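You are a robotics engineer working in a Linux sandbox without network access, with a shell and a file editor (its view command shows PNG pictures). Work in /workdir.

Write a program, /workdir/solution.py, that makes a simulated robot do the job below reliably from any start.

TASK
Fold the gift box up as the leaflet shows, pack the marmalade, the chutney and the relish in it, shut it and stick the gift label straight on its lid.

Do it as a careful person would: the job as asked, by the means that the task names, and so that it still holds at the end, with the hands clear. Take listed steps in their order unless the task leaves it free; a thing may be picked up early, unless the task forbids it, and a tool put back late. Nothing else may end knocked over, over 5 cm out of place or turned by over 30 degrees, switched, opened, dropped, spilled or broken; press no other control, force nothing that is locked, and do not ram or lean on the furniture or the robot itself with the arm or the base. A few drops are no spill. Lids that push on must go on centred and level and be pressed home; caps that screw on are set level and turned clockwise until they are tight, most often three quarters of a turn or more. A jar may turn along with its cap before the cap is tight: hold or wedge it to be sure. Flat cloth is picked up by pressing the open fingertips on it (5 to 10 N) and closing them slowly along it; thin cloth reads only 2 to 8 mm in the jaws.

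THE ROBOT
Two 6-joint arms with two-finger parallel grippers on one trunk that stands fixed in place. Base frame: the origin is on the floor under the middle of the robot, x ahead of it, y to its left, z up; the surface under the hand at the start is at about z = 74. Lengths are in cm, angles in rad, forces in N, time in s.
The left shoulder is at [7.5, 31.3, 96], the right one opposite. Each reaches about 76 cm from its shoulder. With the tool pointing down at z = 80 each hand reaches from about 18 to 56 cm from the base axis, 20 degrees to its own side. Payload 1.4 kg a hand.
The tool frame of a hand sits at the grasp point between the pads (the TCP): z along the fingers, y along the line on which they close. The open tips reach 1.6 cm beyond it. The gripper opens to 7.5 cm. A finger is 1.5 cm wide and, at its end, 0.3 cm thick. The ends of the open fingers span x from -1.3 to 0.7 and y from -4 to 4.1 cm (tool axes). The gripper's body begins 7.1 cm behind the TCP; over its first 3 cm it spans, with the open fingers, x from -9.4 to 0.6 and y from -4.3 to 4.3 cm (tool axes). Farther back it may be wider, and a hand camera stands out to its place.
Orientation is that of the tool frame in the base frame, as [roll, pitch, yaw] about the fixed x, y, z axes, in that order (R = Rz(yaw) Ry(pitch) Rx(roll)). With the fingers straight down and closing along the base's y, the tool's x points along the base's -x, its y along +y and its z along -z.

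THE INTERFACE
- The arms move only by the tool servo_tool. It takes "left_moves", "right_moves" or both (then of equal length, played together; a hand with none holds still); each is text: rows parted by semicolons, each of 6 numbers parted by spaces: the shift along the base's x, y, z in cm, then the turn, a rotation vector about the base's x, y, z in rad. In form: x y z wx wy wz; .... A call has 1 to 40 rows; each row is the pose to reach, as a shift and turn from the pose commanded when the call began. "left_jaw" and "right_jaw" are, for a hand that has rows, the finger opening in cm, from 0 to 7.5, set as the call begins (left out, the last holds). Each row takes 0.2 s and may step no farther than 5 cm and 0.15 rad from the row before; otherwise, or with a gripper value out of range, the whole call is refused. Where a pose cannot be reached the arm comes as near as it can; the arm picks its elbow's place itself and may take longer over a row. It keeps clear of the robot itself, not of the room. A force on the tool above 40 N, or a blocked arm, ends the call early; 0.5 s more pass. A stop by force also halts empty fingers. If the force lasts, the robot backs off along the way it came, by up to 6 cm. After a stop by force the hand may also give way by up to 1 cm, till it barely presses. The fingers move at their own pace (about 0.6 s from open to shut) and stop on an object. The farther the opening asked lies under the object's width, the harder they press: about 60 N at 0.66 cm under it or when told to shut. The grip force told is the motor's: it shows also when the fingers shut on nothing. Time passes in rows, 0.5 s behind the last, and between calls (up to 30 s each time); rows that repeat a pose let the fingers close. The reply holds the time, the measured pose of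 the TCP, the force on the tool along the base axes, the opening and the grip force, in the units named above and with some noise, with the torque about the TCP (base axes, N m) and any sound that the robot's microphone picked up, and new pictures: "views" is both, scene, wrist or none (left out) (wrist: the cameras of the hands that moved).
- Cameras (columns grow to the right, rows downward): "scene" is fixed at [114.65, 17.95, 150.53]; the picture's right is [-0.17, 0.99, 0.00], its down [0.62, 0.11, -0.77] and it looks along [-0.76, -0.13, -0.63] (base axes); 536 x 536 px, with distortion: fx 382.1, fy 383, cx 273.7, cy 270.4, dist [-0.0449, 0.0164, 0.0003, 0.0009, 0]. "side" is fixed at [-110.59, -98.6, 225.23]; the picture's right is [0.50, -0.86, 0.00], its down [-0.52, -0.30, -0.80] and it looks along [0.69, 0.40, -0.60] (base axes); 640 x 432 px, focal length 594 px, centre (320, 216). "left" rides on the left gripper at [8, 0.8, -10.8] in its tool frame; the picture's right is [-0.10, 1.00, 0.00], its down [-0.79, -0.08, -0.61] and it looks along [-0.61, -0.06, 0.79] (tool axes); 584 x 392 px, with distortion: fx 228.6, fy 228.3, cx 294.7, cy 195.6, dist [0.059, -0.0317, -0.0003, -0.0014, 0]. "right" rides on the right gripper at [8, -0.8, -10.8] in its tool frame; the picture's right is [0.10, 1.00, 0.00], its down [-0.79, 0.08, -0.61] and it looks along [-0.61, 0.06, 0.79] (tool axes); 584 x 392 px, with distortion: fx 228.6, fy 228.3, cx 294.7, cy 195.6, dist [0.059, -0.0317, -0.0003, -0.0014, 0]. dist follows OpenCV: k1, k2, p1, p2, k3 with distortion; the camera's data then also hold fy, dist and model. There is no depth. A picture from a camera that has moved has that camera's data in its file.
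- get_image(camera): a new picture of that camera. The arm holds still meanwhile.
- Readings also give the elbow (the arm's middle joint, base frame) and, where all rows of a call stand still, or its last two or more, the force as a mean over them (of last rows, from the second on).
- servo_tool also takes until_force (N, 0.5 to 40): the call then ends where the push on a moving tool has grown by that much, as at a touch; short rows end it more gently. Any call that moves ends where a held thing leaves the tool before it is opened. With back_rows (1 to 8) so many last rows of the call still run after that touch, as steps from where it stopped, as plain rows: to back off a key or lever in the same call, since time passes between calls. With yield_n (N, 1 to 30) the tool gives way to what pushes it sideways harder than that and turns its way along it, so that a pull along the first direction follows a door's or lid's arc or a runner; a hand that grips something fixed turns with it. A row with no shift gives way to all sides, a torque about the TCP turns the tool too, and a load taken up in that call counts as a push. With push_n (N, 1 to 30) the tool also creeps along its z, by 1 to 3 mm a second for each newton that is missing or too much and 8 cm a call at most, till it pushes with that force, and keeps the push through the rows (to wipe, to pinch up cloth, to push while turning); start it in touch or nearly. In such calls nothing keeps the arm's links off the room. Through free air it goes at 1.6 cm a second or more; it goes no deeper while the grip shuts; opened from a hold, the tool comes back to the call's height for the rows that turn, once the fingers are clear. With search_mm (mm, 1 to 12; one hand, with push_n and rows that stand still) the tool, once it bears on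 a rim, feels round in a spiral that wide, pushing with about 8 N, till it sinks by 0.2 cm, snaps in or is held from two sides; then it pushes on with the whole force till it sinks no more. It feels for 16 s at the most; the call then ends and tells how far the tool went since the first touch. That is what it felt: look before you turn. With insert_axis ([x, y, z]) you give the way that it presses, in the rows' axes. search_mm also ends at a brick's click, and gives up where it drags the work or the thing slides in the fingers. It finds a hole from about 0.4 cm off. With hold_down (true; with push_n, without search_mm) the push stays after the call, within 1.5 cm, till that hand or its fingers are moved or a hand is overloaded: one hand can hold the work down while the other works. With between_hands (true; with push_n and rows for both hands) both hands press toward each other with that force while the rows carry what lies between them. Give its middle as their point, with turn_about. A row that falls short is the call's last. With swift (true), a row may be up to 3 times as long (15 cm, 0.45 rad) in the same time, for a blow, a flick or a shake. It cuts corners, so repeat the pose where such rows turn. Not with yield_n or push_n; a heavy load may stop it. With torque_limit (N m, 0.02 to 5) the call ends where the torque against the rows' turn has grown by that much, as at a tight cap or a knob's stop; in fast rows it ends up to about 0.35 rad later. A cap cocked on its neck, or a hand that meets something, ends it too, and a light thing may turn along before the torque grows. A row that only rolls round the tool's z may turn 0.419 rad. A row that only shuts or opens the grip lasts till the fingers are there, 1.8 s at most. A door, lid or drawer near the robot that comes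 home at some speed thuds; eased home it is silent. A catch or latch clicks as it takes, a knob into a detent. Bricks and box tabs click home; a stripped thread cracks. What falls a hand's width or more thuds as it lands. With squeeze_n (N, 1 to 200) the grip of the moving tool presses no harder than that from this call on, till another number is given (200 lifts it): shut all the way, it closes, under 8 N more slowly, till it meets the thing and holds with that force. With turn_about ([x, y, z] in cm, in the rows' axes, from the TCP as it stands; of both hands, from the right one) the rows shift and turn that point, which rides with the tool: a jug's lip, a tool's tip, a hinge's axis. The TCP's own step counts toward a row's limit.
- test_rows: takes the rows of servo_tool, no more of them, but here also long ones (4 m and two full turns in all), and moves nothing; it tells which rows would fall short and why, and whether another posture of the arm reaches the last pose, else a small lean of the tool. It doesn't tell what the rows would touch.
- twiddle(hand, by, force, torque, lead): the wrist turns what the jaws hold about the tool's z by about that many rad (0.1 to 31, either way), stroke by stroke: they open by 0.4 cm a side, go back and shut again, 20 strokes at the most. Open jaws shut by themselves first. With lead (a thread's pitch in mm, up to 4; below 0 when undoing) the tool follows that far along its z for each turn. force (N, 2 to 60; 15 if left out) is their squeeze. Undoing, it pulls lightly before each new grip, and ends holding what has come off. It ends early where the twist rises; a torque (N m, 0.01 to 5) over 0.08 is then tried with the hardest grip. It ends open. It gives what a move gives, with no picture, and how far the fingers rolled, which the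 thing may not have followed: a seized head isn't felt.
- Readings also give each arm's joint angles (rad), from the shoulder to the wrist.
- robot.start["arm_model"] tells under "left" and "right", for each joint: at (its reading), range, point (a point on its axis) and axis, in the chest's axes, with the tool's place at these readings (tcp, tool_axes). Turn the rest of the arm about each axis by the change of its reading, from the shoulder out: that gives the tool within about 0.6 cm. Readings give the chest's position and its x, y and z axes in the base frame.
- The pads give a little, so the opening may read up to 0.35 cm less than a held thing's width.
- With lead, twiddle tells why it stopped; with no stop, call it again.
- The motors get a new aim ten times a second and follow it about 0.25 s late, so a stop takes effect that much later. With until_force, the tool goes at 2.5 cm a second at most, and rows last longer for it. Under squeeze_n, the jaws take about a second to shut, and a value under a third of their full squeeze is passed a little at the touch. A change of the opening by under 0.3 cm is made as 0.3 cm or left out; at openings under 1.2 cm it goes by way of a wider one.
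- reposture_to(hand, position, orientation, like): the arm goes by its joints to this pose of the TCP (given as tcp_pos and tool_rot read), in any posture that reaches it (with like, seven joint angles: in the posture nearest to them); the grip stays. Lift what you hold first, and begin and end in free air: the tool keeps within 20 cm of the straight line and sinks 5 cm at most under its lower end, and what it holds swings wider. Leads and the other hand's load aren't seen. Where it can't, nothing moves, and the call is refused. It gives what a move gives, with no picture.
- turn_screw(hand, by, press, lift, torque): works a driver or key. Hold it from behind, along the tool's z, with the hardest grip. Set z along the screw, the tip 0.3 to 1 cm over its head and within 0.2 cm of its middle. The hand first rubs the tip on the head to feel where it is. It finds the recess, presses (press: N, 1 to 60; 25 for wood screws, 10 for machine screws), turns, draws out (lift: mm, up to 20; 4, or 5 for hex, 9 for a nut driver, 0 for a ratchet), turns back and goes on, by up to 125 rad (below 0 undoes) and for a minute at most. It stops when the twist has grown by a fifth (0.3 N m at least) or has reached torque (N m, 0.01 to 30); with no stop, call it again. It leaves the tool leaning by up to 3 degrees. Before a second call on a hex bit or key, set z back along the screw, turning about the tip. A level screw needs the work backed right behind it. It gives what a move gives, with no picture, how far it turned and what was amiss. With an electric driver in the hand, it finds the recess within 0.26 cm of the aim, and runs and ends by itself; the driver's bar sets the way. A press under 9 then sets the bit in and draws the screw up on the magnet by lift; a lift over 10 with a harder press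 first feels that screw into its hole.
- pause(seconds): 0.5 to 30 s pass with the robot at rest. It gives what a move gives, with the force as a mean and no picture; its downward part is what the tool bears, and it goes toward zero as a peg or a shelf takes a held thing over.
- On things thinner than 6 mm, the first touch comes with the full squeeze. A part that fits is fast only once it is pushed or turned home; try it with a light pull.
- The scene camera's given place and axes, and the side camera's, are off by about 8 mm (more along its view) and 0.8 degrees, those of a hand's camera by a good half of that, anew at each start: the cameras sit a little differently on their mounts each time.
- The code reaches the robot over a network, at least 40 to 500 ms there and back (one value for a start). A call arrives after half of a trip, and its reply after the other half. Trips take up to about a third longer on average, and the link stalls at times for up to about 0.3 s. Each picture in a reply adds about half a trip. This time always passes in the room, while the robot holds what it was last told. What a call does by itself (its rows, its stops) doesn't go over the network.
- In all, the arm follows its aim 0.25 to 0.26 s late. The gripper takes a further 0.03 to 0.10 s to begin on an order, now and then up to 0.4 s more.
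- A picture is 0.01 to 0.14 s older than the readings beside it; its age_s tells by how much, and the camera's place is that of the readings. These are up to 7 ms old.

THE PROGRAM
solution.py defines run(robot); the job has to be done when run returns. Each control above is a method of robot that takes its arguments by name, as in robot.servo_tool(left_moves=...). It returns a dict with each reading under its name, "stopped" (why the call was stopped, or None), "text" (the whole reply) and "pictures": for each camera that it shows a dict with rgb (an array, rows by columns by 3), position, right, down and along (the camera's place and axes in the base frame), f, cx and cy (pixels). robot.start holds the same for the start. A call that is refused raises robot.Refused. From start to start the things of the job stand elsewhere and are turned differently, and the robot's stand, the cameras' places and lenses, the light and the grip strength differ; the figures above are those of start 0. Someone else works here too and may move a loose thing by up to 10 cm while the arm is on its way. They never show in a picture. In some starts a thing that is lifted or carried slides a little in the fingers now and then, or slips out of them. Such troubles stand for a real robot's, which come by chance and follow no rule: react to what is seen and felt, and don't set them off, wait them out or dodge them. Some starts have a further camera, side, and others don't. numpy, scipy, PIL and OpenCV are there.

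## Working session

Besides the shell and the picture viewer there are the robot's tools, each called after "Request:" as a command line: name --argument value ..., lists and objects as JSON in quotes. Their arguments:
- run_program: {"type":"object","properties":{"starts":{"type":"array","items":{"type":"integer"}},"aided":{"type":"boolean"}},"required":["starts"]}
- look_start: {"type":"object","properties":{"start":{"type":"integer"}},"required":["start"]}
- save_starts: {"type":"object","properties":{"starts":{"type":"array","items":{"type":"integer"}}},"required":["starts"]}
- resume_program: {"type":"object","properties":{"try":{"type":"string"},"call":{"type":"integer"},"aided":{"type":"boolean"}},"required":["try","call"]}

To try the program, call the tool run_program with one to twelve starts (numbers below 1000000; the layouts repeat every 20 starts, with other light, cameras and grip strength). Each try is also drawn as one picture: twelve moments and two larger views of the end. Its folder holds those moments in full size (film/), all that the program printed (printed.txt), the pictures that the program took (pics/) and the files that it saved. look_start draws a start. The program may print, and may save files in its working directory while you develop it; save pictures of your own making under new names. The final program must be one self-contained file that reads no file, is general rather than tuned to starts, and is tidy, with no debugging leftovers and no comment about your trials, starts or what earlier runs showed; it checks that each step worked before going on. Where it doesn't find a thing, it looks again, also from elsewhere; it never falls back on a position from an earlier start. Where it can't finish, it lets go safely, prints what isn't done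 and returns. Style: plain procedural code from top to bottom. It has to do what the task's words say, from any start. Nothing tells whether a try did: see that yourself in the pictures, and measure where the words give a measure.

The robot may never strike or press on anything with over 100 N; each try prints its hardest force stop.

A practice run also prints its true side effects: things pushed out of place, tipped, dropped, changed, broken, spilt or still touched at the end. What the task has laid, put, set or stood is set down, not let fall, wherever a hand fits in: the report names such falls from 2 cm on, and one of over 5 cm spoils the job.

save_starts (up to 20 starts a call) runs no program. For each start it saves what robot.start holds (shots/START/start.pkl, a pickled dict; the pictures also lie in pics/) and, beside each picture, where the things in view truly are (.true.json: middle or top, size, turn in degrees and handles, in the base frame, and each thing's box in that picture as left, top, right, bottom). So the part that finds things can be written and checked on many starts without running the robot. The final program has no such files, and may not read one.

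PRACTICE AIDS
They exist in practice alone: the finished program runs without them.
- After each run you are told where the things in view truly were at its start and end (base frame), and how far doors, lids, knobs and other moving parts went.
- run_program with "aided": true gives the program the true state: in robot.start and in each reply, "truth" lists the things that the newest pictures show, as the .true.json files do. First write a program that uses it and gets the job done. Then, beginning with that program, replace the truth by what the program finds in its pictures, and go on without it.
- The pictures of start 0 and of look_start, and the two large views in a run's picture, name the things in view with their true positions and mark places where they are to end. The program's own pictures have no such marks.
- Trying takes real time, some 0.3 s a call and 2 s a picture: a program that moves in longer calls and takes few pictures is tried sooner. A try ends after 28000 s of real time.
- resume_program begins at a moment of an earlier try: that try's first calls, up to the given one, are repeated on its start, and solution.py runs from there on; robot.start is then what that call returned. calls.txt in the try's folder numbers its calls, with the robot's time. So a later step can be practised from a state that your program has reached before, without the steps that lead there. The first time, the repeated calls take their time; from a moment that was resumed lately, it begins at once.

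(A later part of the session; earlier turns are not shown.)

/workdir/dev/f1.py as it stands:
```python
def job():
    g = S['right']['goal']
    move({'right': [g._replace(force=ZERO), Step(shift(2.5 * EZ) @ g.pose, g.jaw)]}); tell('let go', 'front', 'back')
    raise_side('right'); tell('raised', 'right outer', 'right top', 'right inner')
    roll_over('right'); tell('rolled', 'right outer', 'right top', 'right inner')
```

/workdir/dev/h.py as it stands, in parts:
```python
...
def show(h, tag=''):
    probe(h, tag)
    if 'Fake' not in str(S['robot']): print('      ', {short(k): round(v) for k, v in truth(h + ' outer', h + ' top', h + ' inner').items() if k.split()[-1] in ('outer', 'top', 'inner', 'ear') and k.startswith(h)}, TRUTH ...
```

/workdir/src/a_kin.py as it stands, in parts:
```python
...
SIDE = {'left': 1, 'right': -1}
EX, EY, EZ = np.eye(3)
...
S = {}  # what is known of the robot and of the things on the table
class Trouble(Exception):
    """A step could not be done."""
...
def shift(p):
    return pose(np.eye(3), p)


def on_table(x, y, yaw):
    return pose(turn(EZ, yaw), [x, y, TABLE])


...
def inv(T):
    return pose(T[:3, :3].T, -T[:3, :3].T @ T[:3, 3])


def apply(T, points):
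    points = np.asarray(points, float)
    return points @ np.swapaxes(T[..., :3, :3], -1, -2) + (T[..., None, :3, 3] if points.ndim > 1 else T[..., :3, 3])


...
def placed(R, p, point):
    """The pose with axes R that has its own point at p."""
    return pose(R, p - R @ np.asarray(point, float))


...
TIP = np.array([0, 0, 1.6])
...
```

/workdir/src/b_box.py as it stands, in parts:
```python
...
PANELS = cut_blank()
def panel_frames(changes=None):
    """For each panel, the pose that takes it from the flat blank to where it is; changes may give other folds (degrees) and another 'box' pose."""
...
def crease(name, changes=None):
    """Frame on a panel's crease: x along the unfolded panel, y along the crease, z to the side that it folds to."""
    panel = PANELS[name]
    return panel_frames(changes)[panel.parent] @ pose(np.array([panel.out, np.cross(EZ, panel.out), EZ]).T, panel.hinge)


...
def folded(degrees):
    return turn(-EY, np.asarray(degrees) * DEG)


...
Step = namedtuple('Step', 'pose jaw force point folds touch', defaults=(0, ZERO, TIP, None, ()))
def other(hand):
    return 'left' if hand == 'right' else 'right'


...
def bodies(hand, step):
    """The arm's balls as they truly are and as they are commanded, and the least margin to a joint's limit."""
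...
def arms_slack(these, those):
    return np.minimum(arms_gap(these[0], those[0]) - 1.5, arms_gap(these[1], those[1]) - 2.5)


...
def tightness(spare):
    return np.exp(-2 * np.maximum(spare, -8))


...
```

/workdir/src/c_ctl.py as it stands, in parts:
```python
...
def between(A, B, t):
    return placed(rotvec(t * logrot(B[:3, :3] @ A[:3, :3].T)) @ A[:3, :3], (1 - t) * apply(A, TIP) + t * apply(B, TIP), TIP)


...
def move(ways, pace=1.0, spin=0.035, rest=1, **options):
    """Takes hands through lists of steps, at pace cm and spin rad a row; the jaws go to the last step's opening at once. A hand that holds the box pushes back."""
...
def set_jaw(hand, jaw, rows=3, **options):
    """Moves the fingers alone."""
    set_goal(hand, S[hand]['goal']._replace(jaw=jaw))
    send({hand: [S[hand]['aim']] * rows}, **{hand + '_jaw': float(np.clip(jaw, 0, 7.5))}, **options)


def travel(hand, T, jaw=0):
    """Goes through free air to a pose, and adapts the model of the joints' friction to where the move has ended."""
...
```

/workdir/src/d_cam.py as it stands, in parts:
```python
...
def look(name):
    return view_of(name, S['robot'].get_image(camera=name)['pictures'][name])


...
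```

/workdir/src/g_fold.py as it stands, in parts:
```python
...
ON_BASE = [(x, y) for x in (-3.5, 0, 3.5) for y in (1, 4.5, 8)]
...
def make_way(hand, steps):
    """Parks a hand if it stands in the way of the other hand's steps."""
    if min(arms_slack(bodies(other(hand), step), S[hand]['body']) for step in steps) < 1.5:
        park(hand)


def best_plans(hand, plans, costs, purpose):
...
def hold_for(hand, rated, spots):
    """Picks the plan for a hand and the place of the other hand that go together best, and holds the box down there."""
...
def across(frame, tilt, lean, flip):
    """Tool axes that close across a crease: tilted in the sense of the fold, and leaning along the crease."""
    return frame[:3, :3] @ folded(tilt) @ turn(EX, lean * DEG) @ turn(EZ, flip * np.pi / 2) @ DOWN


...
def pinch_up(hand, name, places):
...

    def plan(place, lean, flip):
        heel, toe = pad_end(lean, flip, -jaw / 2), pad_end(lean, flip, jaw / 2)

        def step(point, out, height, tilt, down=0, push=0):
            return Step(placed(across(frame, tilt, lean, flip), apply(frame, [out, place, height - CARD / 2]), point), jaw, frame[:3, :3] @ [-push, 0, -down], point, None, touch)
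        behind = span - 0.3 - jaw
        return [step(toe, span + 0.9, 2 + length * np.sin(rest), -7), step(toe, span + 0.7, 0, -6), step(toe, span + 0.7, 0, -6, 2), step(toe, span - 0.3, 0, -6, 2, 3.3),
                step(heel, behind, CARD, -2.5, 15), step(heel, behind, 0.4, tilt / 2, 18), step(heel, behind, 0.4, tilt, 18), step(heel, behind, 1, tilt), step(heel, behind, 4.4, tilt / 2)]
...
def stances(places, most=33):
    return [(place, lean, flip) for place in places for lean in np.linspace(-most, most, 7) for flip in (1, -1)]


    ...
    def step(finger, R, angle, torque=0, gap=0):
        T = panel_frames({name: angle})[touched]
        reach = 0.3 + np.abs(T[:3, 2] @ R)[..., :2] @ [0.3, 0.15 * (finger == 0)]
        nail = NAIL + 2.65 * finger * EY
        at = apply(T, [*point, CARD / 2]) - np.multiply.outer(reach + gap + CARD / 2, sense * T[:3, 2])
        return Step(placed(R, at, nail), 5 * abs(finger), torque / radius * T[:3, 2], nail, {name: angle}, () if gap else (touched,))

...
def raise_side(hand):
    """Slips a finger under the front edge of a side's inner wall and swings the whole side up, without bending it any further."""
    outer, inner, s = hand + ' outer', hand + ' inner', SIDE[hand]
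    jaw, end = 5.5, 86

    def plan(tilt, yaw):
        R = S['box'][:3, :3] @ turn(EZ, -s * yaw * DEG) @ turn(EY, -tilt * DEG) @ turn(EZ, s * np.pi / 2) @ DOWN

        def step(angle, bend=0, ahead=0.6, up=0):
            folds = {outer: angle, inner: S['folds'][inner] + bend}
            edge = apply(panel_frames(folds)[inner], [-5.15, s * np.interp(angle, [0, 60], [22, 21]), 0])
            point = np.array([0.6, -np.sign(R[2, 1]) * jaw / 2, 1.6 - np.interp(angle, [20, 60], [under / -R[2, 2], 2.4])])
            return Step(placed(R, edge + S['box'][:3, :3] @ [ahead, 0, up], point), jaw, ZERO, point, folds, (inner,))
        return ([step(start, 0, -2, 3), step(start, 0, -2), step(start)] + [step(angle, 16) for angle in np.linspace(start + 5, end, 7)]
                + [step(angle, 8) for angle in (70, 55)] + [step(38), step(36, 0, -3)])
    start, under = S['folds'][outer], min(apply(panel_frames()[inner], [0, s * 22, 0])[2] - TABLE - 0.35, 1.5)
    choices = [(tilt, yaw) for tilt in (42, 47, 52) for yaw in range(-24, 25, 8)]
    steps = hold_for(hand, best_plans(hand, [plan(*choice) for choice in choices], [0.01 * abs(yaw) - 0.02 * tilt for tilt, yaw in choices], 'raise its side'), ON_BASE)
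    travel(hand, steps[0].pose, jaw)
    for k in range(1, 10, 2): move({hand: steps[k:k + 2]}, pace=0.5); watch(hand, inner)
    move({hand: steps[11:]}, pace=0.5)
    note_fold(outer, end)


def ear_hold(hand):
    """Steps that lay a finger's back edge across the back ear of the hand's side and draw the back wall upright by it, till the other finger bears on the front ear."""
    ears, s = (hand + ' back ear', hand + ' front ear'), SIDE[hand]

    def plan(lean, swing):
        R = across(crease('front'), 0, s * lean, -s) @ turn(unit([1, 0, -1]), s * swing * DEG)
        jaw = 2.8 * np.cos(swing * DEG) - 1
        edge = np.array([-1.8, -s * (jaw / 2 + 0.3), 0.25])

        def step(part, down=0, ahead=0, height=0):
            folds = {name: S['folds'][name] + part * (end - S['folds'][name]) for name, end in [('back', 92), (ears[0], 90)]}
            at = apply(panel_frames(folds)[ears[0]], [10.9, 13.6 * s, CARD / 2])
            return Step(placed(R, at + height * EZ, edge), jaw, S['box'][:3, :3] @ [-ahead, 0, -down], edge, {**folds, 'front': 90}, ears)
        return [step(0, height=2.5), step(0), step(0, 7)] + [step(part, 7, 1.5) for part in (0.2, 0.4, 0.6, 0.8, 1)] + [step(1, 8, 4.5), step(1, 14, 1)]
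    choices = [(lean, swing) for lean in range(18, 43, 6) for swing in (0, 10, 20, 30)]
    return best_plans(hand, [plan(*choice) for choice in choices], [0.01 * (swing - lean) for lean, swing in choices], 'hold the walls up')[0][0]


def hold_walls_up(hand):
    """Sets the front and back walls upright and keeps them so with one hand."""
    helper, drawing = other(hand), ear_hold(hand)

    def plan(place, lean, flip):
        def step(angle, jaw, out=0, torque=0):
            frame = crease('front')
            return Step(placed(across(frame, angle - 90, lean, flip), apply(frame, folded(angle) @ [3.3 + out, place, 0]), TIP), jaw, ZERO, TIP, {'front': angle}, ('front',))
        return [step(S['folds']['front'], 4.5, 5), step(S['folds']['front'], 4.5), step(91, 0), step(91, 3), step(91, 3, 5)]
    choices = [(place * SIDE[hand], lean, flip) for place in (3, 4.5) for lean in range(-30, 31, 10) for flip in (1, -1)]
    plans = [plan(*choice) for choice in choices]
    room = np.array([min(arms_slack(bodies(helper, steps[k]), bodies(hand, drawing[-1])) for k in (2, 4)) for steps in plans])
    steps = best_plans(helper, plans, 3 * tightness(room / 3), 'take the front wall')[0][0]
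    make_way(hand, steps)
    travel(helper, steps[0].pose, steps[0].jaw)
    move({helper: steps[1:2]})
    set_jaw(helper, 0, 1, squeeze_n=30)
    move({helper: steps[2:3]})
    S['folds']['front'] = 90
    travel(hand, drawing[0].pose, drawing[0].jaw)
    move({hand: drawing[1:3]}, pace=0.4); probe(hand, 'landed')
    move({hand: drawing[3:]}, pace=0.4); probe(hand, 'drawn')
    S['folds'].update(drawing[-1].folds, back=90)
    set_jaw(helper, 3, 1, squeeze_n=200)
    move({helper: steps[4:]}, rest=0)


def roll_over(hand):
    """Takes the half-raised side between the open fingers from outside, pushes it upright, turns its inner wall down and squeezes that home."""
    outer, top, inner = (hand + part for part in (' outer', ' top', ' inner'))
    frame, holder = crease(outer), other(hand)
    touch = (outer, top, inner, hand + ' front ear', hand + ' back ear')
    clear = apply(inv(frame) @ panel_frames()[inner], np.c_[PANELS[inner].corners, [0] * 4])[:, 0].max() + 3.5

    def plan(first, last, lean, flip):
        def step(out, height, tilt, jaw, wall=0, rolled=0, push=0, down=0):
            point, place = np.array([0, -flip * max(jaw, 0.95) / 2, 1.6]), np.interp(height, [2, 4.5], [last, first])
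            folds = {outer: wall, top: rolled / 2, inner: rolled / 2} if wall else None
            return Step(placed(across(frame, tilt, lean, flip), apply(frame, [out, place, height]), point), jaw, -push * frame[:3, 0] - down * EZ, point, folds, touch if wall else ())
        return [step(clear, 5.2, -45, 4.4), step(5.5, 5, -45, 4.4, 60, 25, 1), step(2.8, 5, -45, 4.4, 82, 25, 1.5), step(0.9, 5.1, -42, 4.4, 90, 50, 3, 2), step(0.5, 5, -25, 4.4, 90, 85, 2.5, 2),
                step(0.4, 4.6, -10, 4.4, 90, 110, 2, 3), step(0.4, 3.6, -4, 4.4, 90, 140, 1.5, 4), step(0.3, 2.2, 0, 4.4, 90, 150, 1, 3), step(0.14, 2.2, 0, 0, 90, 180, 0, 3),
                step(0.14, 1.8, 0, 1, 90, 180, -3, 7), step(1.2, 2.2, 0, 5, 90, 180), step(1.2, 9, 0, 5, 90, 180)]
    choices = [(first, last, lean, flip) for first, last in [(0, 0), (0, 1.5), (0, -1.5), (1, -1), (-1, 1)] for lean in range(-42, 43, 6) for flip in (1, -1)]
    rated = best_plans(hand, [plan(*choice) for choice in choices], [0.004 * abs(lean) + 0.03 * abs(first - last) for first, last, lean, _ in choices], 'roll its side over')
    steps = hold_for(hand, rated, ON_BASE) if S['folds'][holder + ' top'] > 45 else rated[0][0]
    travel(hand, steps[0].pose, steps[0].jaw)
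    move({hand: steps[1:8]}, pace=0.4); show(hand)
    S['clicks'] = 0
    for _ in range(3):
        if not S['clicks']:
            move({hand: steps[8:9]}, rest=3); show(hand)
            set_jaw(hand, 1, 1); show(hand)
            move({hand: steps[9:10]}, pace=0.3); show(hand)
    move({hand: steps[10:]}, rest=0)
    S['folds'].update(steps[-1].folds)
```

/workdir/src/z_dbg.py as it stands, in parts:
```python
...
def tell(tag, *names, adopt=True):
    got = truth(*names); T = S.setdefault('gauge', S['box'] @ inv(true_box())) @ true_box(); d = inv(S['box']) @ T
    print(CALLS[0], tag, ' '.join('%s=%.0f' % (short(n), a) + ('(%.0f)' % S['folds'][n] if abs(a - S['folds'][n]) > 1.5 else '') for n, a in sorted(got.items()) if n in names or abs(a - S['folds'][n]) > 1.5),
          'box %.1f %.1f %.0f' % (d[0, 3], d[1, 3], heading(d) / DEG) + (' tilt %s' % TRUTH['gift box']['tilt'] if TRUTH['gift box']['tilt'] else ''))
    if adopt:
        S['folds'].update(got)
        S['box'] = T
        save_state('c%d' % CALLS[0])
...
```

```bash
cd /workdir && python3 - <<'EOF'
p='/workdir/src/g_fold.py'; s=open(p).read()
s=s.replace('''def ear_hold(hand):''','''def wall_grip(name, stance, angle, jaw, out=0, down=0):
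    """The step in which the fingers reach over a wall from its top."""
    place, lean, flip = stance
    frame, double = crease(name), name.endswith('outer')
    tip = apply(frame, folded(angle) @ [3.3 + out, place, 0.33 * double])
    return Step(placed(across(frame, angle - 90, lean, flip), tip, TIP), jaw, -down * EZ, TIP, {name: angle}, tuple(panel for panel in PANELS if panel.split()[0] == name.split()[0] and 'wing' not in panel))


def grip_side_for(hand, rated):
    """Picks the plan for a hand and the other hand's grip on its finished side wall that go together best, and takes the box there."""
    holder = other(hand)
    choices = stances((-2, 0, 2), 42)
    grips = best_plans(holder, [[wall_grip(holder + ' outer', stance, 90, *part) for part in [(4, 5), (4, 0), (0, 0, 6)]] for stance in choices], [0.005 * abs(stance[1]) for stance in choices], 'hold the box')
    room = np.array([[min(arms_slack(bodies(holder, grip[-1]), bodies(hand, step)) for step in steps[::2]) for grip, _ in grips[:8]] for steps, _ in rated[:8]])
    costs = 3 * tightness(room / 5) + [cost for _, cost in grips[:8]] + [[cost] for _, cost in rated[:8]]
    plan, grip = np.unravel_index(costs.argmin(), costs.shape)
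    if room[plan, grip] < 0:
        raise Trouble('the hands have no room side by side')
    steps = grips[grip][0]
    make_way(hand, steps)
    travel(holder, steps[0].pose, steps[0].jaw)
    move({holder: steps[1:2]})
    set_jaw(holder, 0, 1, squeeze_n=25)
    move({holder: steps[2:]})
    return rated[plan][0]


def ear_hold(hand):''')
a=s.index("    def plan(place, lean, flip):\n        def step(angle, jaw, out=0, torque=0)"); b=s.index("    room = np.array([min(arms_slack(bodies(helper")
s=s[:a].rstrip()+'''
    rest = S['folds']['front']
    plans = [[wall_grip('front', stance, *part) for part in [(rest, 4.5, 5), (rest, 4.5), (91, 0), (91, 3), (91, 3, 5)]] for stance in stances((3 * SIDE[hand], 4.5 * SIDE[hand]))]
'''+s[b:]
s=s.replace("steps = hold_for(hand, rated, ON_BASE) if S['folds'][holder + ' top'] > 45","steps = grip_side_for(hand, rated) if S['folds'][holder + ' top'] > 45")
open(p,'w').write(s)
EOF
./go dev/f1.py 085_start9/c282 off
```

```text
  raise its side r -0.04 (-4.4 -21.3 2.4 z+6+3-6 x-4+8-0) (-1.0 -12.9 10.7 z+6+3-6 x-4+8-0) (-1.1 -14.2 10.4 z+6+3-6 x-4+8-0)
  tight: step 2 of 14 feeder#11 -0.04
  hold l 0.34 (3.6 4.4 0.4 z+3-3-8 x-0+8-4) (-4.4 -21.3 2.4 z+6+3-6 x-4+8-0)
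  roll its side over r 0.04 (-1.0 -13.8 6.7 z+6+5-5 x-7+4-4) (-0.3 -8.0 3.9 z+6+0-7 x-7+0-6) (1.0 -9.5 1.9 z+6+0-7 x-7+0-6)
  tight: step 9 of 12 right top#54 0.04
  hold the box l 2.08 (0.0 9.5 3.4 z+4+0-8 x-8-0-4) (0.0 9.5 3.4 z+4+0-8 x-8-0-4) (0.0 9.5 8.4 z+4+0-8 x-8-0-4)
```

Request:
resume_program --try "085_start9" --call 282 --aided true

```text
start 9: the program ran to its end; ended at 838 s after 59 calls; force stops 0; side effects: jam box right inner is still touched; jam box left side is still touched; jam box left inner is still touched; picture: runs/086_start9/film.png
truly, at the start (base frame, cm): gift box middle [35.3, 2.1, 74.1], turned -79.0 degrees; marmalade middle [43.5, 27.5, 76.7], turned 24.0 degrees; gift box inside top [35.7, 2.2, 74.3], turned -79.0 degrees; chutney middle [39.0, 34.4, 76.7], turned 33.0 degrees; relish middle [34.5, 41.2, 76.7], turned 42.0 degrees; gift label middle [41.8, -32.0, 81.5], turned -110.0 degrees; gift box front wall middle [26.6, 0.3, 74.1], turned to 0.0 degrees (shut 90.0, open 0.0); gift box right front ear middle [29.1, -11.4, 74.1], turned to -0.0 degrees (shut 90.0, open 0.0); gift box right outer wall middle [37.9, -10.8, 74.1], turned to -0.0 degrees (shut 90.0, open 0.0); gift box left front ear middle [24.3, 12.1, 74.1], turned to -0.0 degrees (shut 90.0, open 0.0); gift box right wall top middle [38.6, -14.3, 74.1], turned to 0.0 degrees (shut 90.0, open 0.0); gift box left inner wall middle [31.3, 21.9, 74.1], turned to 0.0 degrees (shut 90.0, open 0.0); gift box left outer wall middle [32.7, 14.9, 74.1], turned to -0.0 degrees (shut 90.0, open 0.0); gift box back wall middle [44.0, 3.8, 74.1], turned to -0.0 degrees (shut 90.0, open 0.0); gift box left wall top middle [32.0, 18.4, 74.1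], turned to 0.0 degrees (shut 90.0, open 0.0); gift box right inner wall middle [39.3, -17.7, 74.1], turned to 0.0 degrees (shut 90.0, open 0.0)
truly, at the end (base frame, cm): gift box middle [42.1, -1.9, 74.1], turned -93.0 degrees; marmalade middle [43.5, 27.5, 76.7], turned 24.0 degrees; gift box inside top [42.5, -1.9, 74.3], turned -93.0 degrees; chutney middle [39.0, 34.4, 76.7], turned 33.0 degrees; relish middle [34.5, 41.2, 76.7], turned 42.0 degrees; gift label middle [41.8, -32.0, 81.5], turned -110.0 degrees; gift box left inner wall middle [42.6, 7.2, 77.6], turned to 99.5 degrees (shut 90.0, open 0.0); gift box left outer wall middle [42.7, 7.9, 77.4], turned to 90.1 degrees (shut 90.0, open 0.0); gift box left wall top middle [42.6, 7.5, 80.7], turned to 80.9 degrees (shut 90.0, open 0.0); gift box right inner wall middle [41.5, -12.7, 84.0], turned to 11.5 degrees (shut 90.0, open 0.0); gift box right wall top middle [41.4, -13.8, 80.6], turned to 27.4 degrees (shut 90.0, open 0.0); gift box right front ear middle [38.2, -11.3, 77.4], turned to 87.2 degrees (shut 90.0, open 0.0); gift box right outer wall middle [41.5, -12.8, 77.2], turned to 70.9 degrees (shut 90.0, open 0.0); gift box right back ear middle [44.7, -11.6, 77.3], turned to 88.1 degrees (shut 90.0, open 0.0); gift box front wall middle [36.3, -1.6, 77.4], turned to 86.8 degrees (shut 90.0, open 0.0); gift box right lid wing middle [48.9, -13.4, 85.9], turned to -0.1 degrees (shut 90.0, open 0.0)
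truly, parts that move: gift box front wall turns from 90 (shut) to 0 (open) degrees: 0 at the start, 0 to 90.4 on the way, 86.8 at the end; gift box right front ear turns from 90 (shut) to 0 (open) degrees: -0 at the start, -0 to 90.2 on the way, 87.2 at the end; gift box right outer wall turns from 90 (shut) to 0 (open) degrees: -0 at the start, -0 to 90.4 on the way, 70.9 at the end; gift box left front ear turns from 90 (shut) to 0 (open) degrees: -0 at the start, -0 to 90 on the way, 89.5 at the end; gift box right wall top turns from 90 (shut) to 0 (open) degrees: 0 at the start, -1.5 to 48.9 on the way, 27.4 at the end; gift box left inner wall turns from 90 (shut) to 0 (open) degrees: 0 at the start, 0 to 110.9 on the way, 99.5 at the end; gift box left outer wall turns from 90 (shut) to 0 (open) degrees: -0 at the start, -0 to 90.4 on the way, 90.1 at the end; gift box back wall turns from 90 (shut) to 0 (open) degrees: -0 at the start, -0 to 90.4 on the way, 89.7 at the end
287 let go  box 0.0 0.0 0
  raise its side r -0.04
  tight: step 2 of 14 feeder#11 -0.04
    296 want 12 [14.5, 0.5] on panel [ -4.51 -21.97  -0.13] lag [-0.  -0.1 -0.3]
    298 want 28 [24.6, 6.5] on panel [ -4.69 -21.96   0.03] lag [0.1 0.3 0.2]
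    300 want 28 [34.6, 11.7] on panel [ -4.75 -21.87  -0.07] lag [0.2 0.9 0.6]
    302 want 28 [9.5, -0.9] on panel [ -4.4  -20.79  -0.62] lag [-0.1  0.4 -0.1]
    304 want 20 [10.4, 0.3] on panel [ -4.28 -20.93  -0.87] lag [-0.3 -0.  -0.2]
308 raised rfe=87(83) ri=13 ro=43(42) rt=1 box 0.0 0.0 -0
  roll its side over r 0.04
  tight: step 9 of 12 right top#54 0.04
    320  at [-0.17 -9.73  3.44] lag [ 1.01 -0.39 -1.1 ] rot [ 2. -1. -4.] F [-14. -10.  19.] gap 4.62 19.5
       {'rfe': 90, 'rbe': 90, 'ro': 90, 'ri': 30, 'rt': 15} 0
    322  at [-0.07 -8.38  3.87] lag [ 0.91 -1.58 -1.53] rot [-0. -1. -6.] F [-9.  0. 17.] gap 4.3 53.0
       {'rfe': 90, 'rbe': 90, 'ro': 90, 'ri': 25, 'rt': 13} 0
    324  at [-0.07 -8.38  3.87] lag [ 0.91 -1.58 -1.53] rot [-0. -1. -6.] F [-9.  1. 17.] gap 4.3 53.1
       {'rfe': 90, 'rbe': 90, 'ro': 90, 'ri': 25, 'rt': 13} 0
    326  at [ -0.28 -10.43   3.05] lag [ 1.28  0.47 -1.11] rot [ 5. -1. -6.] F [-11.  -1.  28.] gap 4.3 52.8
       {'rfe': 88, 'rbe': 88, 'ro': 75, 'ri': 21, 'rt': 38} 0
    328  at [ -0.1 -10.1   3.5] lag [ 0.94  0.14 -1.16] rot [ 5. -1. -6.] F [-10.  -7.  16.] gap 4.3 52.2
       {'rfe': 88, 'rbe': 88, 'ro': 75, 'ri': 18, 'rt': 41} 0
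    330  at [ -0.1 -10.1   3.5] lag [ 0.94  0.14 -1.16] rot [ 5. -1. -6.] F [-8. -5. 14.] gap 4.3 52.9
       {'rfe': 88, 'rbe': 88, 'ro': 75, 'ri': 17, 'rt': 42} 0
    332  at [ -0.29 -10.49   2.99] lag [ 1.29  0.53 -1.05] rot [ 5. -1. -6.] F [-11.  -2.  27.] gap 4.3 52.8
       {'rfe': 88, 'rbe': 88, 'ro': 74, 'ri': 14, 'rt': 46} 0
    334  at [ -0.05 -10.17   3.52] lag [ 0.89  0.21 -1.18] rot [ 5. -1. -6.] F [-8. -7. 14.] gap 4.28 52.6
       {'rfe': 87, 'rbe': 88, 'ro': 74, 'ri': 13, 'rt': 47} 0
    336  at [ -0.06 -10.16   3.51] lag [ 0.9   0.2  -1.17] rot [ 5. -1. -6.] F [-8. -6. 16.] gap 4.28 52.3
       {'rfe': 87, 'rbe': 88, 'ro': 74, 'ri': 13, 'rt': 47} 0
    338  at [ -0.28 -10.57   2.9 ] lag [ 1.28  0.61 -0.96] rot [ 6. -1. -6.] F [-13.  -3.  28.] gap 4.28 52.7
       {'rfe': 87, 'rbe': 88, 'ro': 73, 'ri': 12, 'rt': 49} 0
341 rolled front=87(90) rbe=88(83) ri=12(90) ro=71(90) rt=27(90) box 0.9 0.3 2
```

```bash
cd /workdir && sed -n '305,322p' runs/086_start9/calls.txt | tr '\n' ';'; cat > dev/f1.py <<'EOF'
def job():
    roll_over('right')
EOF
python3 - <<'EOF'
p='/workdir/src/g_fold.py'; s=open(p).read()
s=s.replace("    move({hand: steps[1:8]}, pace=0.4); show(hand)\n","    show(hand)\n    for st in steps[1:5]: move({hand: [st]}, pace=0.4); show(hand); look(hand)\n    return\n")
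open(p,'w').write(s)
EOF
./go dev/f1.py 086_start9/c308
```

```text
305 783.6 s servo_tool;306 783.7 s get_image;307 783.8 s get_image;308 783.8 s get_image;309 786.9 s servo_tool;310 787.6 s reposture_to;311 792.4 s servo_tool;312 793.8 s servo_tool;313 795.5 s servo_tool;314 797.9 s servo_tool;315 799.1 s servo_tool;316 799.8 s reposture_to;317 801.2 s servo_tool;318 809.9 s servo_tool;319 818.5 s servo_tool;320 822.5 s servo_tool;321 822.5 s get_image;322 824.6 s servo_tool;
```

Request:
resume_program --try "086_start9" --call 308 --aided true

```text
start 9: the program ran to its end; ended at 822 s after 23 calls; force stops 0; side effects: jam box right side is still touched; jam box left side is still touched; jam box left inner is still touched; picture: runs/087_start9/film.png
truly, at the start (base frame, cm): gift box middle [35.3, 2.1, 74.1], turned -79.0 degrees; marmalade middle [43.5, 27.5, 76.7], turned 24.0 degrees; gift box inside top [35.7, 2.2, 74.3], turned -79.0 degrees; chutney middle [39.0, 34.4, 76.7], turned 33.0 degrees; relish middle [34.5, 41.2, 76.7], turned 42.0 degrees; gift label middle [41.8, -32.0, 81.5], turned -110.0 degrees; gift box front wall middle [26.6, 0.3, 74.1], turned to 0.0 degrees (shut 90.0, open 0.0); gift box right front ear middle [29.1, -11.4, 74.1], turned to -0.0 degrees (shut 90.0, open 0.0); gift box right outer wall middle [37.9, -10.8, 74.1], turned to -0.0 degrees (shut 90.0, open 0.0); gift box left front ear middle [24.3, 12.1, 74.1], turned to -0.0 degrees (shut 90.0, open 0.0); gift box right wall top middle [38.6, -14.3, 74.1], turned to 0.0 degrees (shut 90.0, open 0.0); gift box left inner wall middle [31.3, 21.9, 74.1], turned to 0.0 degrees (shut 90.0, open 0.0); gift box left outer wall middle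 [32.7, 14.9, 74.1], turned to -0.0 degrees (shut 90.0, open 0.0); gift box back wall middle [44.0, 3.8, 74.1], turned to -0.0 degrees (shut 90.0, open 0.0); gift box left wall top middle [32.0, 18.4, 74.1], turned to 0.0 degrees (shut 90.0, open 0.0); gift box right inner wall middle [39.3, -17.7, 74.1], turned to 0.0 degrees (shut 90.0, open 0.0)
truly, at the end (base frame, cm): gift box middle [41.4, -2.4, 74.1], turned -94.0 degrees; marmalade middle [43.5, 27.5, 76.7], turned 24.0 degrees; gift box inside top [41.8, -2.4, 74.3], turned -94.0 degrees; chutney middle [39.0, 34.4, 76.7], turned 33.0 degrees; relish middle [34.5, 41.2, 76.7], turned 42.0 degrees; gift label middle [41.8, -32.0, 81.5], turned -110.0 degrees; gift box left front ear middle [39.0, 7.3, 77.3], turned to 89.6 degrees (shut 90.0, open 0.0); gift box left inner wall middle [42.1, 6.7, 77.6], turned to 99.5 degrees (shut 90.0, open 0.0); gift box left outer wall middle [42.1, 7.4, 77.4], turned to 90.0 degrees (shut 90.0, open 0.0); gift box right wall top middle [40.6, -12.2, 81.0], turned to -1.5 degrees (shut 90.0, open 0.0); gift box left wall top middle [42.1, 7.0, 80.7], turned to 80.8 degrees (shut 90.0, open 0.0); gift box right front ear middle [37.5, -11.6, 77.3], turned to 90.0 degrees (shut 90.0, open 0.0); gift box right outer wall middle [40.6, -12.2, 77.4], turned to 90.4 degrees (shut 90.0, open 0.0); gift box right inner wall middle [40.6, -12.0, 84.5], turned to 4.6 degrees (shut 90.0, open 0.0); gift box right back ear middle [43.8, -12.1, 77.3], turned to 90.0 degrees (shut 90.0, open 0.0); gift box front wall middle [35.7, -2.0, 77.4], turned to 89.5 degrees (shut 90.0, open 0.0)
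truly, parts that move: gift box front wall turns from 90 (shut) to 0 (open) degrees: 0 at the start, 0 to 89.6 on the way, 89.5 at the end; gift box right front ear turns from 90 (shut) to 0 (open) degrees: -0 at the start, -0 to 90 on the way, 90 at the end; gift box right outer wall turns from 90 (shut) to 0 (open) degrees: -0 at the start, -0 to 90.4 on the way, 90.4 at the end; gift box left front ear turns from 90 (shut) to 0 (open) degrees: -0 at the start, -0 to 89.6 on the way, 89.6 at the end; gift box right wall top turns from 90 (shut) to 0 (open) degrees: 0 at the start, -7.3 to 11.7 on the way, -1.5 at the end; gift box left inner wall turns from 90 (shut) to 0 (open) degrees: 0 at the start, 0 to 99.5 on the way, 99.5 at the end; gift box left outer wall turns from 90 (shut) to 0 (open) degrees: -0 at the start, -0 to 90 on the way, 90 at the end; gift box back wall turns from 90 (shut) to 0 (open) degrees: -0 at the start, -0 to 90.2 on the way, 89.7 at the end
  roll its side over r 0.04
  tight: step 9 of 12 right top#54 0.04
    318  at [ -1.   -20.5    6.94] lag [ 0.    0.05 -0.04] rot [-0.  0.  0.] F [-3. -1.  3.] gap 4.4 0.2
       {'ri': 11, 'rt': 0, 'ro': 33, 'rfe': 87} 0
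    320  at [ -1.05 -15.03   5.34] lag [ 0.05 -0.29 -0.2 ] rot [-1.  0. -0.] F [-1. -3.  4.] gap 4.4 0.0
       {'ri': 11, 'rt': 0, 'ro': 46, 'rfe': 87, 'rbe': 86} 0
    323  at [ -0.93 -12.38   5.45] lag [-0.07 -0.24 -0.31] rot [-1.  0. -0.] F [-2. -4.  4.] gap 4.4 0.6
       {'ri': 10, 'rt': 0, 'ro': 68, 'rfe': 88, 'rbe': 88} 0
    326  at [ -0.97 -10.65   5.46] lag [-0.03 -0.07 -0.22] rot [-0.  0.  0.] F [-1. -5. -2.] gap 4.42 1.1
       {'ri': -3, 'rt': -7, 'ro': 86, 'rfe': 89, 'rbe': 89} 0
    329  at [ -0.96 -10.2    5.17] lag [-0.04 -0.12 -0.03] rot [-0.  0. -0.] F [ 1. -3. -2.] gap 4.4 0.4
       {'ri': 5, 'rt': -2, 'ro': 90, 'rfe': 90, 'rbe': 90} 0
```

```bash
cd /workdir
python3 - <<'EOF'
p='/workdir/src/g_fold.py'; s=open(p).read()
s=s.replace("    show(hand)\n    for st in steps[1:5]: move({hand: [st]}, pace=0.4); show(hand); look(hand)\n    return\n","    move({hand: steps[1:8]}, pace=0.4); show(hand)\n")
s=s.replace("step(clear, 5.2, -45, 4.4), step(5.5, 5, -45, 4.4, 60, 25, 1)","step(clear, 2.6, -45, 4.4), step(5.5, 4.6, -45, 4.4, 70, 25, 1)")
s=s.replace("jaw, end = 5.5, 86","jaw, end = 5.5, 94")
open(p,'w').write(s)
EOF
cat > dev/f1.py <<'EOF'
def job():
    S['folds']['right outer'] = 33
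    roll_over('right'); tell('rolled', 'right outer', 'right top', 'right inner')
EOF
./go dev/f1.py 086_start9/c308 off
```

```text
  roll its side over r -1.29 (0.0 -13.8 6.3 z+6+5-5 x-7+4-4) (-0.5 -8.0 3.9 z+6+0-7 x-7+0-6) (-1.5 -9.5 1.9 z+6+0-7 x-7+0-6)
    step 9 (-1.5 -9.5 1.9 z+6+0-7 x-7+0-6) front#17 -1.29
    step 0 (-0.5 -22.1 4.3 z+6+5-5 x-7+4-4) feeder#33 -1.47
    step 0 (-1.1 -22.1 4.3 z+5+5-5 x-7+4-4) feeder#33 -1.53
TROUBLE the right hand has no room to roll its side over
```

```bash
cd /workdir
python3 - <<'EOF'
p='/workdir/src/g_fold.py'; s=open(p).read()
a=s.index("def grip_side_for"); b=s.index("def ear_hold")
s=s[:a]+'''def carry_box(hand, target):
    """Takes the box by the finished wall on the hand's side, slides it to a pose and keeps hold of it there."""
    start = S['box']

    def plan(stance):
        steps = [wall_grip(hand + ' outer', stance, 90, *part) for part in [(4, 5), (4, 0), (0, 0, 1.5)]]
        return steps + [steps[-1]._replace(pose=box @ inv(start) @ steps[-1].pose, folds={'box': box}) for box in (between(start, target, t) for t in (0.33, 0.67, 1))]
    choices = stances((-2, 0, 2), 42)
    steps = best_plans(hand, [plan(stance) for stance in choices], [0.005 * abs(stance[1]) for stance in choices], 'take the box')[0][0]
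    make_way(other(hand), steps)
    travel(hand, steps[0].pose, steps[0].jaw)
    move({hand: steps[1:2]})
    set_jaw(hand, 0, 1, squeeze_n=30)
    move({hand: steps[2:] + [steps[-1]._replace(force=-7 * EZ)]})
    S['box'] = target


'''+s[b:]
s=s.replace("    steps = grip_side_for(hand, rated) if S['folds'][holder + ' top'] > 45 else rated[0][0]\n","    steps = rated[0][0]\n")
s=s.replace("""    steps = hold_for(hand, best_plans(hand, [plan(*choice) for choice in choices], [0.01 * abs(yaw) - 0.02 * tilt for tilt, yaw in choices], 'raise its side'), ON_BASE)""",
"""    rated = best_plans(hand, [plan(*choice) for choice in choices], [0.01 * abs(yaw) - 0.02 * tilt for tilt, yaw in choices], 'raise its side')
    steps = rated[0][0] if S['folds'][other(hand) + ' top'] > 45 else hold_for(hand, rated, ON_BASE)""")
s=s.replace("""    clear = apply(inv(frame) @ panel_frames()[inner], np.c_[PANELS[inner].corners, [0] * 4])[:, 0].max() + 3.5
""","""    clear = apply(inv(frame) @ panel_frames()[inner], [0, 20.2 * SIDE[hand], -1.6]) + [3.1, 0, -3.1]
""").replace("step(clear, 2.6, -45, 4.4)","step(*clear[::2], -45, 4.4)")
open(p,'w').write(s)
EOF
cat > dev/f1.py <<'EOF'
def job():
    S['folds']['right outer'] = 33
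    move({'right': [Step(shift([-3,0,2]) @ S['right']['goal'].pose, 5.5)]})
    carry_box('left', on_table(41, 3, 0)); tell('carried')
    roll_over('right'); tell('rolled', 'right outer', 'right top', 'right inner')
EOF
./go dev/f1.py 086_start9/c308 off
```

```text
  take the box l 2.06 (0.0 9.5 3.4 z+4+0-8 x-8-0-4) (-0.6 11.5 3.4 z+4+0-8 x-8-0-4) (-0.6 11.5 3.4 z+4+0-8 x-8-0-4)
  roll its side over r -1.74 (0.0 -13.8 6.3 z+6+5-5 x-7+4-4) (-0.5 -8.0 3.9 z+6+0-7 x-7+0-6) (-1.5 -9.5 1.9 z+6+0-7 x-7+0-6)
    step 0 (-1.5 -20.8 3.7 z+6+5-5 x-7+4-4) feeder#36 -1.74
    step 0 (-1.5 -20.8 3.7 z+5+5-5 x-7+4-4) feeder#41 -1.83
    step 0 (-1.0 -20.8 3.7 z+6+5-5 x-7+4-4) feeder#41 -1.87
TROUBLE the right hand has no room to roll its side over
```

```bash
cd /workdir && sed -i 's/on_table(41, 3, 0)/on_table(41, 7, -5 * DEG)/' dev/f1.py && ./go dev/f1.py 086_start9/c308 off
```

```text
  take the box l 2.06 (0.0 9.5 3.4 z+4+0-8 x-8-0-4) (-0.5 12.8 3.4 z+4+0-8 x-8-0-4) (-0.5 12.8 3.4 z+4+0-8 x-8-0-4)
  roll its side over r -0.28 (-1.0 -13.8 6.3 z+4+6-6 x-8+3-3) (-0.3 -8.0 3.9 z+4+1-8 x-8+0-4) (1.0 -9.5 1.9 z+4-0-8 x-8+0-4)
  tight: step 0 of 12 feeder#41 -0.28
```

Request:
resume_program --try "086_start9" --call 308 --aided true

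```text
start 9: the program ran to its end; ended at 831 s after 23 calls; force stops 0; side effects: jam box left side is still touched; jam box left inner is still touched; picture: runs/088_start9/film.png
truly, at the start (base frame, cm): gift box middle [35.3, 2.1, 74.1], turned -79.0 degrees; marmalade middle [43.5, 27.5, 76.7], turned 24.0 degrees; gift box inside top [35.7, 2.2, 74.3], turned -79.0 degrees; chutney middle [39.0, 34.4, 76.7], turned 33.0 degrees; relish middle [34.5, 41.2, 76.7], turned 42.0 degrees; gift label middle [41.8, -32.0, 81.5], turned -110.0 degrees; gift box front wall middle [26.6, 0.3, 74.1], turned to 0.0 degrees (shut 90.0, open 0.0); gift box right front ear middle [29.1, -11.4, 74.1], turned to -0.0 degrees (shut 90.0, open 0.0); gift box right outer wall middle [37.9, -10.8, 74.1], turned to -0.0 degrees (shut 90.0, open 0.0); gift box left front ear middle [24.3, 12.1, 74.1], turned to -0.0 degrees (shut 90.0, open 0.0); gift box right wall top middle [38.6, -14.3, 74.1], turned to 0.0 degrees (shut 90.0, open 0.0); gift box left inner wall middle [31.3, 21.9, 74.1], turned to 0.0 degrees (shut 90.0, open 0.0); gift box left outer wall middle [32.7, 14.9, 74.1], turned to -0.0 degrees (shut 90.0, open 0.0); gift box back wall middle [44.0, 3.8, 74.1], turned to -0.0 degrees (shut 90.0, open 0.0); gift box left wall top middle [32.0, 18.4, 74.1], turned to 0.0 degrees (shut 90.0, open 0.0); gift box right inner wall middle [39.3, -17.7, 74.1], turned to 0.0 degrees (shut 90.0, open 0.0)
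truly, at the end (base frame, cm): gift box middle [40.7, 7.5, 74.1], turned -95.0 degrees; marmalade middle [43.5, 27.5, 76.7], turned 24.0 degrees; gift box inside top [41.1, 7.5, 74.3], turned -95.0 degrees; chutney middle [39.0, 34.4, 76.7], turned 33.0 degrees; relish middle [34.5, 41.2, 76.7], turned 42.0 degrees; gift label middle [41.8, -32.0, 81.5], turned -110.0 degrees; gift box left inner wall middle [41.4, 16.7, 77.6], turned to 99.0 degrees (shut 90.0, open 0.0); gift box left outer wall middle [41.5, 17.4, 77.4], turned to 89.7 degrees (shut 90.0, open 0.0); gift box left wall top middle [41.4, 17.0, 80.7], turned to 81.4 degrees (shut 90.0, open 0.0); gift box right wall top middle [39.9, -1.9, 80.7], turned to 81.6 degrees (shut 90.0, open 0.0); gift box right inner wall middle [39.9, -1.6, 77.6], turned to 97.7 degrees (shut 90.0, open 0.0); gift box right outer wall middle [39.9, -2.3, 77.4], turned to 89.6 degrees (shut 90.0, open 0.0); gift box right front ear middle [36.7, -1.7, 77.3], turned to 89.5 degrees (shut 90.0, open 0.0); gift box right back ear middle [43.1, -2.2, 77.3], turned to 89.5 degrees (shut 90.0, open 0.0); gift box right lid wing middle [47.2, -4.1, 85.9], turned to -0.1 degrees (shut 90.0, open 0.0); gift box front wall middle [35.0, 8.0, 77.4], turned to 89.0 degrees (shut 90.0, open 0.0)
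truly, parts that move: gift box front wall turns from 90 (shut) to 0 (open) degrees: 0 at the start, 0 to 89.5 on the way, 89 at the end; gift box right front ear turns from 90 (shut) to 0 (open) degrees: -0 at the start, -0 to 90.1 on the way, 89.5 at the end; gift box right outer wall turns from 90 (shut) to 0 (open) degrees: -0 at the start, -0 to 90.4 on the way, 89.6 at the end; gift box left front ear turns from 90 (shut) to 0 (open) degrees: -0 at the start, -0 to -0 on the way, -0 at the end; gift box right wall top turns from 90 (shut) to 0 (open) degrees: 0 at the start, 0 to 99.1 on the way, 81.6 at the end; gift box left inner wall turns from 90 (shut) to 0 (open) degrees: 0 at the start, 0 to 99.2 on the way, 99 at the end; gift box left outer wall turns from 90 (shut) to 0 (open) degrees: -0 at the start, -0 to 90 on the way, 89.7 at the end; gift box back wall turns from 90 (shut) to 0 (open) degrees: -0 at the start, -0 to 89.7 on the way, 89.7 at the end
    312 travel at [0.43 9.22 8.77] lag [-0.43  0.27 -0.33] rot [1. 1. 0.] F [0. 1. 2.] gap 0.0 32.2
317 carried  box -0.1 -1.0 -1 tilt 1
  roll its side over r -0.28
  tight: step 9 of 12 front#21 -0.28
    322  at [-0.09 -9.25  2.29] lag [ 0.09 -0.87  0.05] rot [-2. -0. -1.] F [-1. -4.  4.] gap 4.4 0.4
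       {'ri': 46, 'rt': 99, 'ro': 90, 'rfe': 90, 'rbe': 90} 0
    324  at [ 0.17 -9.28  2.38] lag [-0.17 -0.68 -0.04] rot [-1.  0. -0.] F [ 4.  8. -1.] gap 0.84 59.9
       {'ri': 107, 'rt': 73, 'ro': 90, 'rfe': 90, 'rbe': 90} 0
    326  at [ 0.08 -9.18  2.31] lag [-0.08 -0.78  0.03] rot [-1.  0. -0.] F [-0.  0. -1.] gap 0.94 3.1
       {'ri': 104, 'rt': 76, 'ro': 90, 'rfe': 90, 'rbe': 90} 0
!! 328 heard: click, click
    328  at [-0.17 -9.55  1.77] lag [ 0.17 -0.41  0.17] rot [-1. -0. -1.] F [-0.  5.  9.] gap 0.96 4.4
       {'ri': 100, 'rt': 80, 'ro': 90, 'rfe': 90, 'rbe': 90} 0
331 rolled rbe=90(83) rfe=90(87) ri=98(90) ro=90 rt=82(90) box 0.1 0.6 0
```

```bash
cd /workdir
python3 - <<'EOF'
import json,glob
for i in range(20):
    T={}
    for f in glob.glob(f'shots/{i}/pics/*.true.json'):
        d=json.load(open(f)); d=d if isinstance(d,list) else d.get('things',d)
        for t in d: T[t['name']]=t
    if i==0:
        for k in ('marmalade','gift label','label feeder'): print(T[k])
        print([k for k in T if 'gift box' not in k or 'leaf' in k])
    g=lambda n:('%4.0f %4.0f'%tuple(T[n]['centre'][:2]) if n in T else '   -    -')
    y=lambda n:('%4.0f'%(T[n]['yaw']+90) if n in T else '   -')
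    print('%2d'%i,'box',g('gift box'),y('gift box'),'| jars',g('marmalade'),g('chutney'),g('relish'),'| label',g('gift label'),y('gift label'),'| leaf',g('gift box leaflet'),y('gift box leaflet'), len(glob.glob(f'shots/{i}/pics/*side.png')))
EOF
```

```text
{'name': 'marmalade', 'centre': [43.5, 37.0, 76.7], 'size': [4.4, 4.4, 4.2], 'yaw': -167.0, 'tilt': 0, 'foot_top_z': [74.6, 78.8], 'box': [163, 177, 200, 214]}
{'name': 'gift label', 'centre': [39.3, -45.5, 81.5], 'size': [6.0, 8.5, 0.0], 'yaw': -129.0, 'tilt': 0, 'foot_top_z': [81.4, 81.6]}Traceback (most recent call last):
  File "<stdin>", line 8, in <module>
KeyError: 'label feeder'
```

```bash
cd /workdir && cat > dev/lay.py <<'EOF'
import json,glob
def layout(i):
    T={}
    for f in glob.glob(f'/workdir/shots/{i}/pics/*.true.json'):
        for t in json.load(open(f)): T[t['name']]=t
    return T
if __name__=='__main__':
  for i in range(20):
    T=layout(i)
    g=lambda n:('%3.0f %3.0f'%tuple(T[n]['centre'][:2]) if n in T else '  -   -')
    y=lambda n:('%3.0f'%(T[n]['yaw']+90) if n in T else '  -')
    print('%2d'%i,'box',g('gift box'),y('gift box'),'|',g('marmalade'),g('relish'),'| lab',g('gift label'),y('gift label'),'|',g('gift box leaflet'),y('gift box leaflet'), len(glob.glob(f'shots/{i}/pics/*side.png')))
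EOF
python3 dev/lay.py
```

```text
Traceback (most recent call last):
  File "/workdir/dev/lay.py", line 9, in <module>
    T=layout(i)
  File "/workdir/dev/lay.py", line 5, in layout
    for t in json.load(open(f)): T[t['name']]=t
                                   ~^^^^^^^^
TypeError: string indices must be integers, not 'str'
```

```bash
cd /workdir && sed -i "s/for t in json.load(open(f)):/for t in json.load(open(f))['things']:/" dev/lay.py && python3 dev/lay.py
```

```text
 0 box  31  -8  12 |  44  37  50  22 | lab  39 -46 -39 |   -   -   - 1
 1 box  32 -16  15 |  47  34  34  23 | lab  42 -46 -31 |   -   -   - 1
 2 box  26 -13  24 |  30  15  38  30 | lab  35 -54 -32 |   -   -   - 1
 3 box  27  -8  -8 |  39  26  23  22 | lab  49 -39  30 |   -   -   - 1
 4 box  26 -15 -32 |  37  34  34  18 | lab  27 -49  -1 |   -   -   - 1
 5 box  34   8  24 |  29  40  42  51 | lab  46 -34  12 |   -   -   - 1
 6 box  41  -3   1 |  40  32  56  34 | lab  53 -38  10 |   -   -   - 1
 7 box  33  -5 -13 |  64  24  47  23 | lab  34 -44 -14 |   -   -   - 1
 8 box  41  -6  14 |  49  30  63  22 | lab  55 -48  30 |   -   -   - 1
 9 box  35   2  11 |  44  28  34  41 | lab  42 -32 -20 |   -   -   - 1
10 box  34   4  18 |  51  47  44  32 | lab  46 -43  41 |   -   -   - 1
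11 box  37  -3 -11 |  34  32  51  33 | lab  41 -38  28 |   -   -   - 1
12 box  25   4 -20 |  47  37  31  39 | lab  45 -35  50 |   -   -   - 1
13 box  34 -11 -20 |  60  27  58  11 | lab  36 -46 -23 |   -   -   - 1
14 box  30 -12   9 |  30  24  40  37 | lab  41 -46 -11 |   -   -   - 1
15 box  27 -14   6 |  51   4  62  17 | lab  24 -63  -3 |   -   -   - 1
16 box  26 -10  33 |  30  33  40  20 | lab  25 -48  28 |   -   -   - 1
17 box  42 -16  -4 |  57  11  44  21 | lab  40 -53 -31 |   -   -   - 1
18 box  39 -18  10 |  65   7  49   6 | lab  27 -62 -11 |   -   -   - 1
19 box  32  -3  46 |  25  40  40  33 | lab  45 -40  35 |   -   -   - 1
```

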